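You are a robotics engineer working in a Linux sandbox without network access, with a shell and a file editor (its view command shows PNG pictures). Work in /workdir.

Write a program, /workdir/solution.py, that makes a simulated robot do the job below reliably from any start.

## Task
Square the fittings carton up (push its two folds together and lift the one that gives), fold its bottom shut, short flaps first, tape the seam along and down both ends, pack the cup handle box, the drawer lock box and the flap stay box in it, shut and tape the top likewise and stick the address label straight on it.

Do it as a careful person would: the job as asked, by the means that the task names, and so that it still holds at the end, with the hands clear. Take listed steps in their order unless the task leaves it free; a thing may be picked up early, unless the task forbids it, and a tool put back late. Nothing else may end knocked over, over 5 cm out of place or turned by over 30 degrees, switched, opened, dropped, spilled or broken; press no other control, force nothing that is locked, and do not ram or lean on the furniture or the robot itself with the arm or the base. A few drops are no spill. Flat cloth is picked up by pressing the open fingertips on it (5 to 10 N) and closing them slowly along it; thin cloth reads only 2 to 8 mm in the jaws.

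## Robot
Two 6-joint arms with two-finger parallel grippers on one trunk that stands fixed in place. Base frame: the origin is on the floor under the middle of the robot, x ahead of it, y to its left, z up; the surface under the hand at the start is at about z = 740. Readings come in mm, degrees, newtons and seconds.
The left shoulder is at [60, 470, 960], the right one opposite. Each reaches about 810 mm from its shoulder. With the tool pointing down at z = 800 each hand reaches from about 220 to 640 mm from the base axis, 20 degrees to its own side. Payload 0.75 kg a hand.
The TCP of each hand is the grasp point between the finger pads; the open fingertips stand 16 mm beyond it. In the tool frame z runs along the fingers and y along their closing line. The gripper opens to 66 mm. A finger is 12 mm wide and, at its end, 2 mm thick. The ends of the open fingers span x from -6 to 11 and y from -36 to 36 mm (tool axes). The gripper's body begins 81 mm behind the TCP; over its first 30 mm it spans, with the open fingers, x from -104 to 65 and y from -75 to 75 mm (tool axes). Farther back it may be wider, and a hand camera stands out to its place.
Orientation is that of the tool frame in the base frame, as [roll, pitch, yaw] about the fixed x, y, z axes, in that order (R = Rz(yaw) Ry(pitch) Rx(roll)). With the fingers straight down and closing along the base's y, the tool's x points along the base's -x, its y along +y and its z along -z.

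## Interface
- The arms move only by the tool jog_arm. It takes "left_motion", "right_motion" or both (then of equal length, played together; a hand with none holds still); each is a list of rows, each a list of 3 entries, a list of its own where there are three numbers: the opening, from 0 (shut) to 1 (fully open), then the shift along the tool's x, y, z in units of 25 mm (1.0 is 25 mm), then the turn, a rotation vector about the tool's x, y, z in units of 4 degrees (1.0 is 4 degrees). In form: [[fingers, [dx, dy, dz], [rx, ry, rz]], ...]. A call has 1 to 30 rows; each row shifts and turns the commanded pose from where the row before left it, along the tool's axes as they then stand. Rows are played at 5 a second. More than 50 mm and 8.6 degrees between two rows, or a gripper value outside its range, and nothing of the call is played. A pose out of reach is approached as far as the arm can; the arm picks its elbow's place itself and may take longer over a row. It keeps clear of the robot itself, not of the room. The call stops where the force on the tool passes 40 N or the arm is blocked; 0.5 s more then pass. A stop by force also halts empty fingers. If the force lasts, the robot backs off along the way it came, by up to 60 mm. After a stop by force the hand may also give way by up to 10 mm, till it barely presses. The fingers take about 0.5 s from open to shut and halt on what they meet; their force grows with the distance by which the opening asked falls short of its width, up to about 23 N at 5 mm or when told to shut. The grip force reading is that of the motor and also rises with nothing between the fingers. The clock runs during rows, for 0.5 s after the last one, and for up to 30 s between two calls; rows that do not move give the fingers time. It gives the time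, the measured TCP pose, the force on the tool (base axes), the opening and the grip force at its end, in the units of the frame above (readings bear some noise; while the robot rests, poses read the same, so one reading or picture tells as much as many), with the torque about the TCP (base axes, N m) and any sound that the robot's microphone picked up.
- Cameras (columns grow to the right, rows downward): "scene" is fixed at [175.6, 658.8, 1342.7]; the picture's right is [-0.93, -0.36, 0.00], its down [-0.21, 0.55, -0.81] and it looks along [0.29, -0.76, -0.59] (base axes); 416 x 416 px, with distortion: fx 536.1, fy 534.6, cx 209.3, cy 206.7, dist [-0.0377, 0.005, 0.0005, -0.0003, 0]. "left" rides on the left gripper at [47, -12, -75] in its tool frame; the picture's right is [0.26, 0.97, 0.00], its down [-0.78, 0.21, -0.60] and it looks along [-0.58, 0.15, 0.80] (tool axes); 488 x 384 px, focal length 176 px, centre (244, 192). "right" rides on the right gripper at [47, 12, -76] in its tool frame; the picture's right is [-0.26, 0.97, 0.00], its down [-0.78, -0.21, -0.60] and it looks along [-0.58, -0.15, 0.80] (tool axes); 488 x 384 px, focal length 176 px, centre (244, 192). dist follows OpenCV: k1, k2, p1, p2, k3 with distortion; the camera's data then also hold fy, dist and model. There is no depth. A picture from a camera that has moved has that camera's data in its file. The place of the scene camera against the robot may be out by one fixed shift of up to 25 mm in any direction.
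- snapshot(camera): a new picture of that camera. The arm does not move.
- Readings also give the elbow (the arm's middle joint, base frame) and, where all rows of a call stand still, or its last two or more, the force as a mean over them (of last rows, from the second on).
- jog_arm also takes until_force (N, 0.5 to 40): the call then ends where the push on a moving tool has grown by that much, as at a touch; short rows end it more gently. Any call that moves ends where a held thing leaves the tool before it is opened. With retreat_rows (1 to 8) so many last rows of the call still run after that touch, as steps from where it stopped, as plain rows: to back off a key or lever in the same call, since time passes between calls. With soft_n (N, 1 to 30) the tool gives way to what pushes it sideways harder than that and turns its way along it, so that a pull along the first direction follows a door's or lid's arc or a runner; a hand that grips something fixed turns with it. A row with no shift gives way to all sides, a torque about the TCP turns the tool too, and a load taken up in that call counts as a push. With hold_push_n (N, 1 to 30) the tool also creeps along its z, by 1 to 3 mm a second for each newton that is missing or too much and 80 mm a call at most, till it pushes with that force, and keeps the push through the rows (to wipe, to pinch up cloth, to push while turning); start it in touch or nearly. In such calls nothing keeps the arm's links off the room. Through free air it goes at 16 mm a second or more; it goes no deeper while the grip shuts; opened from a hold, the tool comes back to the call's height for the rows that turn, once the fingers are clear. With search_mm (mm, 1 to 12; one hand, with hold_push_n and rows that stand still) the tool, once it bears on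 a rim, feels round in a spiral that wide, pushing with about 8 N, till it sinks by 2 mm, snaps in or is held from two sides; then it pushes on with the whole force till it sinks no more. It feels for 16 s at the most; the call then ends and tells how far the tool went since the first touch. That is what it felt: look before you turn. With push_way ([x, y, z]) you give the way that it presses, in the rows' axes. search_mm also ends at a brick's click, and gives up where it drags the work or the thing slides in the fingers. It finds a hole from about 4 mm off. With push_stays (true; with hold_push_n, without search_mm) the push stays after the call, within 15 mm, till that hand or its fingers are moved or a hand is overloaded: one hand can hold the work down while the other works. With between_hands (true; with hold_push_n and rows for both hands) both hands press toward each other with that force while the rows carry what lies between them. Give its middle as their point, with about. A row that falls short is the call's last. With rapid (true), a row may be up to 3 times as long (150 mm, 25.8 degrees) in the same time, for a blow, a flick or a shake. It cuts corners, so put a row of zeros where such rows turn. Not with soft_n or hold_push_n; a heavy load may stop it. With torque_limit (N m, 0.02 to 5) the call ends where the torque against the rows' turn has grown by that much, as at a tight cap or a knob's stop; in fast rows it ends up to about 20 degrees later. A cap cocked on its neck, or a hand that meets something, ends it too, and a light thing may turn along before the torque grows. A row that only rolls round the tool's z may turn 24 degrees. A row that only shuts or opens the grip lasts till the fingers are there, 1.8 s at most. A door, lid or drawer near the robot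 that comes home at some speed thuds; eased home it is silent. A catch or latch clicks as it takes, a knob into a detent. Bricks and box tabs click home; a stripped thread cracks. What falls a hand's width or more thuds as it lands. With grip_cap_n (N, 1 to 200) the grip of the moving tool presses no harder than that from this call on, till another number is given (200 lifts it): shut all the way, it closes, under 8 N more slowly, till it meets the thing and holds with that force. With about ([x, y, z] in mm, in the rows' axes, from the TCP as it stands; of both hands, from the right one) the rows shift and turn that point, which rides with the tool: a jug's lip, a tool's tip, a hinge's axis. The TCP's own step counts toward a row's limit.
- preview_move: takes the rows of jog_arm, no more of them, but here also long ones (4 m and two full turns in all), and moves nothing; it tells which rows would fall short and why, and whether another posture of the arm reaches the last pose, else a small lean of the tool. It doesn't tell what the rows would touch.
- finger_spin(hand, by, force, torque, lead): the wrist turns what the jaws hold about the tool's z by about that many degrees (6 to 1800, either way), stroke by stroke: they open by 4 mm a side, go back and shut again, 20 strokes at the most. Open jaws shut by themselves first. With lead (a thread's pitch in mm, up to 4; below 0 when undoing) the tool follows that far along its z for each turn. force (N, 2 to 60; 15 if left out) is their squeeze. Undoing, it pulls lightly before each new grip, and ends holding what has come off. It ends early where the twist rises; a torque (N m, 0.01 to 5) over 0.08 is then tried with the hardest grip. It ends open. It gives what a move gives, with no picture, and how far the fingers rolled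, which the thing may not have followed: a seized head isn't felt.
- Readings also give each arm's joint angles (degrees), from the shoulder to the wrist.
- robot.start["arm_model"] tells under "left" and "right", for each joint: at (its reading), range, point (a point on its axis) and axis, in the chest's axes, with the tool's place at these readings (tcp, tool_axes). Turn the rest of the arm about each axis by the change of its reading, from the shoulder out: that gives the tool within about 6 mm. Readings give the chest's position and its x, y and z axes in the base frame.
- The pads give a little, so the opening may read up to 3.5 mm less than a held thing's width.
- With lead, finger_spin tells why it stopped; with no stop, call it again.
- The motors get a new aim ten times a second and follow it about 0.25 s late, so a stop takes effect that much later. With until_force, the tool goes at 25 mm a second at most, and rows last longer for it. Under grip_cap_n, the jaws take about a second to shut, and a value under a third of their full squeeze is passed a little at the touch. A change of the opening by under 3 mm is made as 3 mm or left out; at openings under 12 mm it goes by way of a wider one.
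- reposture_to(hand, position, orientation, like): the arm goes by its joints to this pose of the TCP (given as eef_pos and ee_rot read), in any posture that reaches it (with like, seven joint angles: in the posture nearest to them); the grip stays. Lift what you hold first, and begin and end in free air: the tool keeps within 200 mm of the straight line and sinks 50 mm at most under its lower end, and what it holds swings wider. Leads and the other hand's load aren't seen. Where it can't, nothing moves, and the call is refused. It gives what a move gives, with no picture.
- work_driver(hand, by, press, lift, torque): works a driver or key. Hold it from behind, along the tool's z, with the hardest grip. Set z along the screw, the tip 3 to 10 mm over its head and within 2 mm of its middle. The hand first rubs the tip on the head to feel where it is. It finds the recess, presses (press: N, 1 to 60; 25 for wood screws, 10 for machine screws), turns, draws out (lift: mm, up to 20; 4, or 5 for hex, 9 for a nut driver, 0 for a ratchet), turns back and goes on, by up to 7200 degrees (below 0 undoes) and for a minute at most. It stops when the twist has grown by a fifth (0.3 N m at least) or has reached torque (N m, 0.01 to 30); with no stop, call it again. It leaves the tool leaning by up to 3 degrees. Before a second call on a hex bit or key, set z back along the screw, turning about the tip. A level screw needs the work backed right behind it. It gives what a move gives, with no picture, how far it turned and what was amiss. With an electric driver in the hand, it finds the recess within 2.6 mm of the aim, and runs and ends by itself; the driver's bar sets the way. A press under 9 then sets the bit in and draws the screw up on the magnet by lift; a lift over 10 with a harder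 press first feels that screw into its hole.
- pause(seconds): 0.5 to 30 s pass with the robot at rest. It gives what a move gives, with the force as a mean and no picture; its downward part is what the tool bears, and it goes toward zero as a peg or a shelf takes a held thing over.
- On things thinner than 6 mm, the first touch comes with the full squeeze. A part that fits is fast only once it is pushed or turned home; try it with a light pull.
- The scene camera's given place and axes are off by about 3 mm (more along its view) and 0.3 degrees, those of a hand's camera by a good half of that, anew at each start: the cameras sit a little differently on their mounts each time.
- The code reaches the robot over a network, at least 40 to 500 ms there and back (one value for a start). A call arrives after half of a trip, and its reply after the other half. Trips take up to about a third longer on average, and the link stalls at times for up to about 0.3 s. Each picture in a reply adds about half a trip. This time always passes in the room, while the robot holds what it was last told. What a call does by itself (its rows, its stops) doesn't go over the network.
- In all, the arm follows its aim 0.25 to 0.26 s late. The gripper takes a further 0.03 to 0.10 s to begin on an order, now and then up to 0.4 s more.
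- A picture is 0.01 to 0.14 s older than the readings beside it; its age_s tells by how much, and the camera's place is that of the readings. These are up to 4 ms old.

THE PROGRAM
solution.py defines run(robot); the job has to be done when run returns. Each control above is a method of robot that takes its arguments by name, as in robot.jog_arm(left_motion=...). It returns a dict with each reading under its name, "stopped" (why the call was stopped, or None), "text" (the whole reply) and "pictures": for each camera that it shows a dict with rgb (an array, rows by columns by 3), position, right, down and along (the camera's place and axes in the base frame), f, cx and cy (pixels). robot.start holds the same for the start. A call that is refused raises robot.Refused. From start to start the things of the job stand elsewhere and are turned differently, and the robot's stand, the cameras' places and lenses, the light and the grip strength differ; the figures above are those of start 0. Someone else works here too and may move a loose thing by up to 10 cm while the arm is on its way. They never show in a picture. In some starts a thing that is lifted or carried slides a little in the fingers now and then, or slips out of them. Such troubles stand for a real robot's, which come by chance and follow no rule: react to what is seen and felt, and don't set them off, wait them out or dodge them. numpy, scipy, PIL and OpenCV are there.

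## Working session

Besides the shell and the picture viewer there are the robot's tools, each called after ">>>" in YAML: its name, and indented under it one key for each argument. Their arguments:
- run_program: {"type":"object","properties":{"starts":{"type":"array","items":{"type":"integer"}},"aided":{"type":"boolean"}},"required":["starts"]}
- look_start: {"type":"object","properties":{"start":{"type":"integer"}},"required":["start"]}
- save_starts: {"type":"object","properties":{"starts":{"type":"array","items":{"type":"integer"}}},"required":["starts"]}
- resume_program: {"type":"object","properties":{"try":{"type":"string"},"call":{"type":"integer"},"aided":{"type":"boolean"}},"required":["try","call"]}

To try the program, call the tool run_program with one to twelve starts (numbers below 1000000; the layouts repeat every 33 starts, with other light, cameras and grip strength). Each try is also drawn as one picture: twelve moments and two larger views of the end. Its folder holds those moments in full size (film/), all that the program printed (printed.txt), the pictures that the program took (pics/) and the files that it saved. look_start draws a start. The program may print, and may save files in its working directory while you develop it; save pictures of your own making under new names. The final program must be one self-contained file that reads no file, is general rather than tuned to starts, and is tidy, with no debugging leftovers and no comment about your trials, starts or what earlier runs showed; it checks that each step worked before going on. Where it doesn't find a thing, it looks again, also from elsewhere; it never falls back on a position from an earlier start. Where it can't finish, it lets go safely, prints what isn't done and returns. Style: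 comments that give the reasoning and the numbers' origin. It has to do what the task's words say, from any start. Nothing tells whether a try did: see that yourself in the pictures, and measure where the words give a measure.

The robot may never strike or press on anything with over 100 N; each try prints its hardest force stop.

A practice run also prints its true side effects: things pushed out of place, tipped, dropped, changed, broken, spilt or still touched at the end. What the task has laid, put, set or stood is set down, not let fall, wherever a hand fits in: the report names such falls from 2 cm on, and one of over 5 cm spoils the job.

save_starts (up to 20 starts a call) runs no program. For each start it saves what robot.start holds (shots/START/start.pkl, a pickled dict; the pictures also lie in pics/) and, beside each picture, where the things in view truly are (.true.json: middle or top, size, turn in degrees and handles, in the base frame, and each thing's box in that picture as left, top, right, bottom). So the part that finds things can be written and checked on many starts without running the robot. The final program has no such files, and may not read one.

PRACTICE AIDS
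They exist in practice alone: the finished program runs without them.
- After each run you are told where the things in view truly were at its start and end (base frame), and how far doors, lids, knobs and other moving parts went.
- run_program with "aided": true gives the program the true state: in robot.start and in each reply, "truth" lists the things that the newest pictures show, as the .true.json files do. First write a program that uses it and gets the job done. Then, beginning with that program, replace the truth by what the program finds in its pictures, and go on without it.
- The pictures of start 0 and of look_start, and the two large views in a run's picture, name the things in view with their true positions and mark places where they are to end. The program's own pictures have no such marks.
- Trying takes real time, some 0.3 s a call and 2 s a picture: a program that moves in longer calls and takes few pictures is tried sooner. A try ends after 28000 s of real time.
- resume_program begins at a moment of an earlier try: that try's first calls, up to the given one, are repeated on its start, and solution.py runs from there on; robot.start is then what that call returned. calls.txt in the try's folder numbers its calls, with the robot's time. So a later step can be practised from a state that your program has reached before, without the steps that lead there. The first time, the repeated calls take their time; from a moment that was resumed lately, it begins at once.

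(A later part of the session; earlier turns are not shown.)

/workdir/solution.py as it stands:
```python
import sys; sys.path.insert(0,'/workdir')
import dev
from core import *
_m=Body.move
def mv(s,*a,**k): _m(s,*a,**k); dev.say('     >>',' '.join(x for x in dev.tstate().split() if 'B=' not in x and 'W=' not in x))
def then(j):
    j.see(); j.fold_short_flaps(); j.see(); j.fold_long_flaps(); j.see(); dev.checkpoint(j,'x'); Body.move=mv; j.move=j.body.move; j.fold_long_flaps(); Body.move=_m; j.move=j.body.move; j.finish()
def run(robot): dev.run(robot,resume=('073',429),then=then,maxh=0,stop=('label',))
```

```bash
cd /workdir && wc -l src/*.py && cat rs.sh && cat build.sh
```

```text
  355 src/1_motion.py
  207 src/2_sight.py
  269 src/3_things.py
  266 src/4_job.py
  313 src/5_carton.py
  171 src/6_tape.py
  153 src/7_run.py
 1734 total
#!/bin/bash
# rs.sh run call [extra args] : make solution.py resume
cd /workdir; ./build.sh; cat > solution.py <<F
import sys; sys.path.insert(0,'/workdir')
import dev
def run(robot): dev.run(robot,resume=('$1',$2),${3:-maxh=0})
F
#!/bin/bash
cd /workdir; cat src/[0-9]_*.py > core.py; python3 -m py_compile core.py
```

```bash
cd /workdir && cat src/7_run.py
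```

```text
# Where each box goes: along and across the carton, the floor's height there, the grip's distance from the box's
# middle, and the hand's tilt and roll. The short flaps swing down to 55 from the middle, so two boxes lie side by
# side there and the third on top of them. The tilt lifts the hand's housing over the long flap.
PACKING = {"blue": (-27, 36, 747, 28, 20, -3), "red": (32, 36, 747, 28, 20, 5), "green": (0, 12, 786, 10, 0, 0)}


class Job(Taper):
    taped = labelled = False

    def __init__(self, robot):
        super().__init__(robot)
        self.boxes = {}

    def stowing(self, carton, colour):
        box, (along, across, floor, offset, tilt, roll) = self.boxes[colour], PACKING[colour]
        R = turn(carton.n, roll) @ lean(carton.n, tilt)
        height = floor + (box.length / 2 + offset) * sin(tilt) + (box.height - 5) * cos(tilt)
        aim = Aim(point(carton.middle + along * carton.u + across * carton.n, height) + TIPS * R[:, 2], R, 0)
        above, free = aim.moved(Z * (1000 - height)), aim.opened(box.width + 8)
        return [({self.left: aims}, mm) for aims, mm in (
            ([Aim(above.p + 220 * carton.u, lean(heading(-40), 0), 0), above], 30), ([aim.moved(40 * Z)], 15), ([aim, aim], 6),
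            ([free] * 3, 6), ([above.opened(free.gap)], 20))]

    def pack(self):
        colour, arm = next(iter(self.boxes)), self.left
        if self.in_place([lambda carton: self.stowing(carton, colour), self.folding_short], (305, -20), 90):
            self.rest(*self.arms)
            self.park(colour)
            box, offset = self.boxes[colour], PACKING[colour][3]
            self.take(colour, min(self.packing_grips(colour, box), key=lambda way: abs(wrap(box.yaw + way + 20))), offset)
            self.guesses = (self.carton,)
            self.move({arm: [arm.aim.moved(Z * 90), *self.stowing(self.carton, colour)[0][0][arm]]}, 30, holding=box.width)
            self.body.trim(arm)
            tips, axes = self.body.pose(arm)
            held = tips + (CORNERS * (box.length + 20, box.width, box.height) + (offset, 0, box.height / 2 - 21)) @ axes.T
            self.carton = find_carton(self.pictures(arm), self.carton, behind=[held])
            script = self.stowing(self.carton, colour)
            self.move({arm: script[0][0][arm][-1]}, holding=box.width)
            self.perform(script[1:3], holding=box.width)
            self.perform(script[3:])
            views = self.look({arm: self.vantage(arm, self.carton.middle, bearing(self.carton.n), 5, 150)})
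            find_box(views, colour, (), floor=PACKING[colour][2])
            del self.boxes[colour]

    def peeling(self, pitch, side):
        way = heading(self.feeder.yaw)
        end = self.feeder.at(-83, 0, 815)
        return [({self.left: [pinch(end + along * way + up * Z, way, tilt, gap, side) for along, up, tilt, gap in stations]}, mm) for stations, mm in (
            ([(-60, 70, pitch + 10, 26), (-25, 10, pitch, 26)], 35), ([(-10, 0, pitch, 26), (14, -1, pitch, 26)], 8),
            ([(14, -1, pitch, 0)] * 4, 8), ([(-15, 5, pitch, 0)], 5), ([(-50, 50, pitch, 0), (-70, 130, 30, 0)], 8))]

    def labelling(self, carton, side):
        way = -carton.u
        end = carton.top + 33 * carton.n + 57 * way

        def lay(angle, up=0, gap=0, back=0):
            return pinch(end - way * (100 * cos(angle) + back) + Z * (100 * sin(angle) + up), way, 50, gap, side)

        def dab(along, up, force=0):
            return Aim(end - along * way + up * Z, lean(heading(carton.yaw - 35), 35), 0, -force * Z)

        return [({self.left: [lay(60, 50), lay(60, 30)], self.right: [dab(-70, 90), dab(-50, 60)]}, 35),
                ({self.left: [lay(angle) for angle in (60, 48, 30, 15, 7)]}, 6),
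                ({self.right: [dab(15, 28), dab(15, 2, 6)]}, 10),
                ({self.left: [lay(7, 0, 13)] * 3 + [lay(7, 2, 13, 35)]}, 4),
                ({self.left: [lay(7, 80, 13, 90)]}, 30),
                ({self.right: [dab(*station) for before, along in ((15, 45), (45, 75), (75, 102))
                               for station in ((before, 12), (along, 12), (along, 2, 8), (along, 2, 8))]}, 8),
                ({self.right: [dab(102, 12), dab(0, 90)]}, 30)]

    def label(self):
        arm = self.left
        ways = {(pitch, side): hand(aims) for pitch in (20, 27, 35, 42) for side in (1, -1)
                if reachable(arm, aims := route(self.peeling(pitch, side), arm), 10) and PLATE.distance(hand(aims)) > 4}

        def way_past(carton):
            return next((way for way, swept in ways.items() if carton.block().distance(swept) > 8
                         and self.fits(self.labelling(carton, way[1]))), None)

        if way_past(self.carton) or self.in_place([lambda carton: way_past(carton) and self.labelling(carton, way_past(carton)[1])], (340, -150), 120):
            pitch, side = way_past(self.carton)
            self.rest(*self.arms)
            self.look({arm: self.vantage(arm, self.feeder.at(-40, 0, 815), self.feeder.yaw, 15, 150)})
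            script = self.peeling(pitch, side)
            self.body.enter({arm: route(script, arm)})
            self.approach(script[0][0])
            self.pictures(arm)
            self.perform(script[1:])
            self.pictures(arm)
            script = self.labelling(self.carton, side)
            self.body.enter({arm: route(script, arm) for arm in self.arms})
            self.approach(script[0][0])
            self.pictures(*self.arms)
            self.perform(script[1:])
            self.guesses = (self.carton,)
            self.labelled = True

    def put_gun_back(self):
        self.rest(*self.arms)
        self.shift_gun(self.gun_home)
        self.rest(self.right)

    def next_step(self):
        """What the carton, as it is seen, needs next."""
        carton = self.see()
        if carton.lying:
            self.taped = self.creased = False
            return self.square if carton.shear < 70 else self.roll
        if carton.lower_shut and self.boxes:
            return self.pack
        if carton.short < 45 or not self.creased:
            return self.true_up if abs(carton.shear - 90) > 7 else self.fold_short_flaps
        if min(carton.long_left, carton.long_right) < 20:
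            return self.fold_long_flaps
        if not self.taped:
            return self.tape
        if not carton.lower_shut:
            return self.roll
        return None if self.labelled else self.label

    def prepare(self):
        self.attempt(self.survey)
        self.clear_the_way()
        self.rest(*self.arms)
        self.guesses = (self.carton,)

    def finish(self):
        for _ in range(60):
            step = self.attempt(self.next_step)
            if not step:
                return self.attempt(self.put_gun_back)
            try:
                step()
            except Hitch as hitch:
                print(f"{step.__name__.replace('_', ' ')}: {hitch}")
                self.withdraw()
        raise Hitch("too many steps have gone wrong")


def pinch(p, way, pitch, gap, side):
    """The fingers point along `way` and down by the pitch, one above the other."""
    return Aim(p, frame(way * cos(pitch) - Z * sin(pitch), side * np.cross(Z, way)), gap)


def run(robot):
    job = Job(robot)
    try:
        job.prepare()
        job.finish()
    except Hitch as hitch:
        print(f"The job isn't done: {hitch}")
```

```bash
cd /workdir && cat src/4_job.py
```

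```text
# ---------------------------------------------------------------- the job

# Survey poses: the tips' place, the way and angle of the lean, and a roll about the fingers. Between
# them every joint turns widely, and both cameras see the leaflet, the boxes and the carton.
SURVEY = {"left": [((300, 230, 980), 0, -12, 0), ((400, 330, 970), -75, 40, 0), ((450, 150, 940), -100, 25, -30),
                   ((350, 30, 950), -10, 35, 0), ((300, 120, 1000), 30, 20, 20), ((430, 200, 1010), -30, -5, 0)],
          "right": [((300, -300, 980), 0, -12, 0), ((420, -470, 970), 60, 35, 0), ((470, -300, 950), 100, 25, 30),
                    ((340, -240, 950), 15, 35, 0), ((300, -400, 1000), -25, 15, -20), ((430, -480, 1010), 20, -5, 0)]}
REST = {"left": (310, 330, 1000.0), "right": (310, -450, 1000.0)}
PLATE = Block(60, 0, 0, 240, 1300, 150)   # the arms' base plate, with the 20 mm that the robot keeps from it


def gaze(target, way, tilt, far):
    """The fingers point at the target: the camera sees best along them."""
    R = lean(heading(way), tilt)
    return Aim(target - R @ (20, 0, far), R, JAWS)


def reachable(arm, aims, room=5):
    aims = [aims] if isinstance(aims, Aim) else aims
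    return any(arm.follow(q, aims[1:]) > room for q in arm.solve(*aims[0][:2]))


class Hands:
    """Ways of moving and looking that all the steps share."""

    def __init__(self, robot):
        self.body = Body(robot)
        self.left, self.right = self.arms = self.body.arms
        self.move = self.body.move

    def both(self, pose, *stations):
        """The plan that takes each arm through pose(arm, *station) for each station."""
        return {arm: [pose(arm, *station) for station in stations] for arm in self.arms}

    def approach(self, plan, **options):
        """Through free air to the plan's first aims, and on through the rest, ready for exact work."""
        self.body.enter(plan)
        if any(len(aims) > 1 for aims in plan.values()):
            self.move(plan, **options)
        self.body.trim(*plan)

    def bear(self, plan, force):
        """From 9 mm above its aim each hand sinks till it presses with this force; gives how far above the aim
        that is. Fingertips that can't slide are stiff, 4 N for each mm, so no picture is exact enough for it."""
        free, heights = {arm: self.body.force(arm)[2] for arm in plan}, dict.fromkeys(plan, 9.0)
        for _ in range(14):
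            self.move({arm: aim.moved(Z * heights[arm]) for arm, aim in plan.items()}, 8)
            missing = {arm: force - self.body.force(arm)[2] + free[arm] for arm in plan}
            if max(missing.values()) < 0:
                return heights
            for arm in plan:
                heights[arm] -= np.clip(missing[arm] / 3, 1.5, 4) * (missing[arm] >= 0)
        raise Hitch("there is nothing under the fingertips")

    def look(self, plan):
        self.body.enter(plan)
        return self.pictures(*plan)

    def vantage(self, arm, target, way, tilt, far=210):
        """The pose for a look at the target that comes nearest to this way and tilt."""
        for swing, by in sorted(product(range(-60, 61, 15), range(-20, 51, 10)), key=size):
            aim = gaze(target, way + swing, tilt + by, far)
            if reachable(arm, aim, 10):
                return aim
        raise Hitch(f"the {arm.name} hand can't get a look at {target.round()}")

    def pictures(self, *arms):
        return [self.body.picture(arm) for arm in arms]

    def grip(self, arm, gap=0):
        self.move({arm: arm.aim.opened(gap)}, rest=3)

    def rest(self, *arms):
        """Up, and out of the way of the other arm."""
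        for arm in arms:
            self.rise(arm)
        self.body.enter({arm: Aim(np.array(REST[arm.name]), lean(X, 0), JAWS) for arm in arms})

    def rise(self, arm, z=1010):
        """Straight up, as far as the reach allows."""
        for top in np.arange(z, arm.aim.p[2], -30):
            if arm.follow(arm.q, [arm.aim.moved(Z * (top - arm.aim.p[2]))]) > 0:
                return self.move({arm: Aim(point(arm.aim.p, top), arm.aim.R)})

    def withdraw(self):
        """After a hitch: lets go, and backs out along the fingers."""
        self.body.take_stock()
        for arm in self.arms:
            for way_out in (lambda: self.grip(arm, min(JAWS, self.body.gap(arm) + 25)),
                            lambda: self.move({arm: arm.aim.moved(Z * 15 - arm.aim.R[:, 2] * 50)}, mm=12),
                            lambda: self.rest(arm)):
                with suppress(Hitch):
                    way_out()

    def attempt(self, step, *arguments, tries=4):
        """Every step begins by looking, so after a hitch it can simply be begun again."""
        for tries_left in range(tries - 1, -1, -1):
            try:
                return step(*arguments)
            except Hitch as hitch:
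                print(f"{step.__name__.replace('_', ' ')}: {hitch}")
                self.withdraw()
                if not tries_left:
                    raise


class Bench(Hands):
    """What is known of the things on the table, and the handling of the small boxes."""

    def survey(self):
        views = self.pictures(*self.arms)
        for poses in zip(SURVEY["left"], SURVEY["right"]):
            views += self.look({arm: Aim(np.array(p, float), lean(heading(way), tilt) @ turn(Z, roll))
                                for arm, (p, way, tilt, roll) in zip(self.arms, poses)})
        demand(calibrate(self.arms, views) > 40, "too little is to be seen to check the arms by")
        for arm in self.arms:
            self.body.reckon(arm)
        self.near_edge, self.left_edge = find_table(views)
        self.feeder = find_feeder(views[::2], (self.near_edge + 120, 780), (-100, self.left_edge - 40))
        self.screen = np.concatenate(feeder_shape(self.feeder[:3]))
        self.boxes = {colour: find_box(views[2::2], colour, self.screen) for colour in BOXES}
        self.gun = self.gun_home = find_gun(views[1::2])
        self.carton = find_flat_carton(views[1::2])

    def sweep(self, arm):
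        """Views of this arm's side of the table, for a thing that isn't where it was."""
        self.rest(*self.arms)
        return [view for p, way, tilt, roll in SURVEY[arm.name]
                for view in self.look({arm: Aim(np.array(p, float) + Z * 60, lean(heading(way), tilt) @ turn(Z, roll))})]

    def obstacles(self, but=None):
        label = Block(*self.feeder.at(-70)[:2], self.feeder.yaw, 28, 76, 76)
        return [self.feeder, label, *self.gun.blocks()] + [box for colour, box in self.boxes.items() if colour != but]

    def clear(self, aims, but=None, margin=4):
        points = hand(aims)
        return all(thing.distance(points) > margin for thing in [PLATE, *self.obstacles(but)])

    def drag(self, routes, force=7):
        """Presses the shut fingertips on a thing's top and draws it along the routes."""
        self.approach({arm: [aims[0].moved(Z * 90), aims[0].moved(Z * 25)] for arm, aims in routes.items()})
        heights = self.bear({arm: aims[0] for arm, aims in routes.items()}, 4)
        self.move({arm: [aim._replace(push=force * (0.4 * unit(aims[-1].p - aims[0].p + 1e-3) - Z)).moved(Z * heights[arm]) for aim in aims]
                   for arm, aims in routes.items()}, 14, 5)
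        self.move({arm: [Aim(arm.aim.p + Z * up, arm.aim.R) for up in (8, 90)] for arm in routes}, 20)

    def pressing(self, arm, places, top, but=None, tilts=(15, 0, -20, 30, 45, 55)):
        """Aims for dragging through these places, leaning no more than need be; None if there are none."""
        for tilt, swing in product(tilts, (0, 25, -25, 50, -50)):
            aims = [Aim(point(xy, top), lean(heading(bearing(point(xy, 0) - arm.shoulder) + swing), tilt), 0) for xy in places]
            if reachable(arm, [aims[0].moved(Z * 90), *aims, aims[-1].moved(Z * 90)]) and self.clear(aims, but):
                return aims
        return None

    # ---- boxes

    def grip_on(self, box, way, offset, tilt=0, slack=20):
        """Jaws across the box, their pads 4 to 20 below its top, `offset` from its middle along `way`."""
        way = heading(box.yaw + way)
        return Aim(point(box.at() + way * offset, TABLE + box.height - 21), lean(way, tilt), min(JAWS, box.width + slack))

    def can_grip(self, colour, aim):
        return self.clear([aim], colour) and reachable(self.left, [aim.moved(Z * 120), aim])

    def grips(self, colour, box):
        return ((way, offset, tilt, slack) for slack, tilt, offset, way in product((20, 9), (0, 20, 35), (0, 20, -20), (0, 180))
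                if self.can_grip(colour, self.grip_on(box, way, offset, tilt, slack)))

    def packing_grips(self, colour, box, margin=0):
        """The ways in which it can be gripped near one end, with the carton standing by."""
        carton = self.carton if self.carton.lower_shut else Carton(max(305, self.near_edge + 90), 10, 90, lower_shut=1)
        return [way for way in (0, 180) if self.can_grip(colour, aim := self.grip_on(box, way, 28, 0, 20 + 2 * margin))
                and carton.block().distance(hand([aim])) > 4 + margin]

    def locate(self, colour):
        """Looks at a box from above its last place, and for it if it isn't there."""
        box = self.boxes[colour]
        views = self.look({self.left: self.vantage(self.left, box.at(), bearing(box.at() - self.left.shoulder), 10, 190)})
        try:
            self.boxes[colour] = find_box(views, colour, self.screen)
        except Hitch:
            self.boxes[colour] = find_box(self.sweep(self.left), colour, self.screen)

    def take(self, colour, *grip):
        """Grips a box, after a last look from just above it."""
        arm, box = self.left, self.boxes[colour]
        self.rise(arm, 880)
        self.approach({arm: [self.grip_on(box, *grip).moved(Z * up) for up in (120, 70)]})
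        seen = self.boxes[colour] = find_box(self.pictures(arm), colour, self.screen, box)
        demand(size(np.subtract(seen, box)[:3]) < 15, f"the {BOX_NAMES[colour]} has been moved")
        aim = self.grip_on(seen, *grip)
        self.approach({arm: aim.moved(Z * 32)}, mm=15)
        self.move({arm: aim}, mm=10)
        self.grip(arm)
        demand(abs(self.body.gap(arm) - box.width + 2) < 5, f"the {BOX_NAMES[colour]} isn't in the jaws")

    def parking(self, colour):
        """Places on the left of the table, clear of the hands' work on the carton; the nearest first."""
        box = self.boxes[colour]
        spots = [box._replace(x=x, y=y, yaw=yaw) for x in np.arange(260, 640, 15) for y in np.arange(200, 420, 15) for yaw in (0, 45, 90, 135)]
        return (spot for spot in sorted(spots, key=lambda spot: size(np.subtract(spot, box)[:2]) + abs(wrap(spot.yaw - box.yaw, 180)) / 2)
                if self.parked(colour, spot, 8))

    def parked(self, colour, box, margin=0):
        rim = box.rim()
        return (rim[:, 1].min() > 165 + margin and box.y < self.left_edge - 25 - margin and box.x > self.near_edge + 25 + margin
                and all(thing.distance(rim) > 15 + 2 * margin for thing in self.obstacles(colour))
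                and self.packing_grips(colour, box, margin)
                and all(self.parked_box_stays_free(other, colour, box) for other in self.boxes if other != colour))

    def parked_box_stays_free(self, other, colour, box):
        neighbour = self.boxes[other]
        return neighbour.y < 190 or all(box.distance(hand([self.grip_on(neighbour, way, 28)])) > 4 for way in (0, 180))

    def park(self, colour):
        """Sets a box aside. One that the fingers can't get round is first drawn out by its top."""
        self.locate(colour)
        for _ in range(3):
            box = self.boxes[colour]
            if self.parked(colour, box):
                return
            grips = list(self.grips(colour, box))
            for spot, grip, by in ((spot, grip, by) for spot in islice(self.parking(colour), 12) for grip in grips for by in (0, 180)):
                spot = spot._replace(yaw=spot.yaw + by)
                start, end = self.grip_on(box, *grip), self.grip_on(spot, *grip)
                passed = [thing.height for thing in self.obstacles(colour)
                          if thing.distance(np.linspace(box.at(), spot.at(), 12)) < 70]
                route = [aim.moved(Z * up).opened(0) for aim, up in zip((start, start, end, end), (0, *[max(passed, default=12) + 15] * 2, 12))]
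                if self.can_grip(colour, end) and reachable(self.left, [start.moved(Z * 120), *route]):
                    self.take(colour, *grip)
                    self.boxes[colour] = box._replace(x=(box.x + spot.x) / 2, y=(box.y + spot.y) / 2)
                    self.move({self.left: route[1:]}, mm=25, holding=box.width)
                    self.move({self.left: end.opened(0)}, mm=5, rest=0)
                    self.grip(self.left, end.gap)
                    self.move({self.left: end.moved(Z * 90)}, mm=20)
                    self.boxes[colour] = spot
                    self.boxes[colour] = find_box(self.pictures(self.left), colour, self.screen, spot)
                    break
            else:
                self.draw_out(colour)
        demand(self.parked(colour, self.boxes[colour]), f"the {BOX_NAMES[colour]} is still in the way")

    def draw_out(self, colour):
        """Either hand draws it to the nearest place where the left one can grip it, if need be pushing the carton."""
        box = self.boxes[colour]
        for avoided, far, way, arm in product(([self.carton.block()], []), (40, 80, 120, 160), range(0, 360, 20), self.arms):
            places = np.linspace(box.at(), box.at() + far * heading(way), 5)
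            goal, swept = box._replace(x=places[-1, 0], y=places[-1, 1]), np.concatenate([box.rim() + place - box.at() for place in places[1:]])
            if (goal.x > self.near_edge + 20 and goal.y < self.left_edge - 30
                    and all(thing.distance(swept) > 3 for thing in self.obstacles(colour) + avoided)
                    and len(list(islice(self.grips(colour, goal), 4))) == 4
                    and (aims := self.pressing(arm, places - 8 * heading(way), TABLE + box.height, colour))):
                self.rest(*self.arms)
                self.drag({arm: aims}, 3)
                self.boxes[colour] = goal
                self.rest(self.right)
                return self.locate(colour)
        raise Hitch(f"the {BOX_NAMES[colour]} can't be got at")

    def clear_the_way(self):
        for colour in sorted(self.boxes, key=lambda colour: size(self.boxes[colour].at() - (250, 300, TABLE))):
            if not self.parked(colour, self.boxes[colour]):
                self.attempt(self.park, colour)
```

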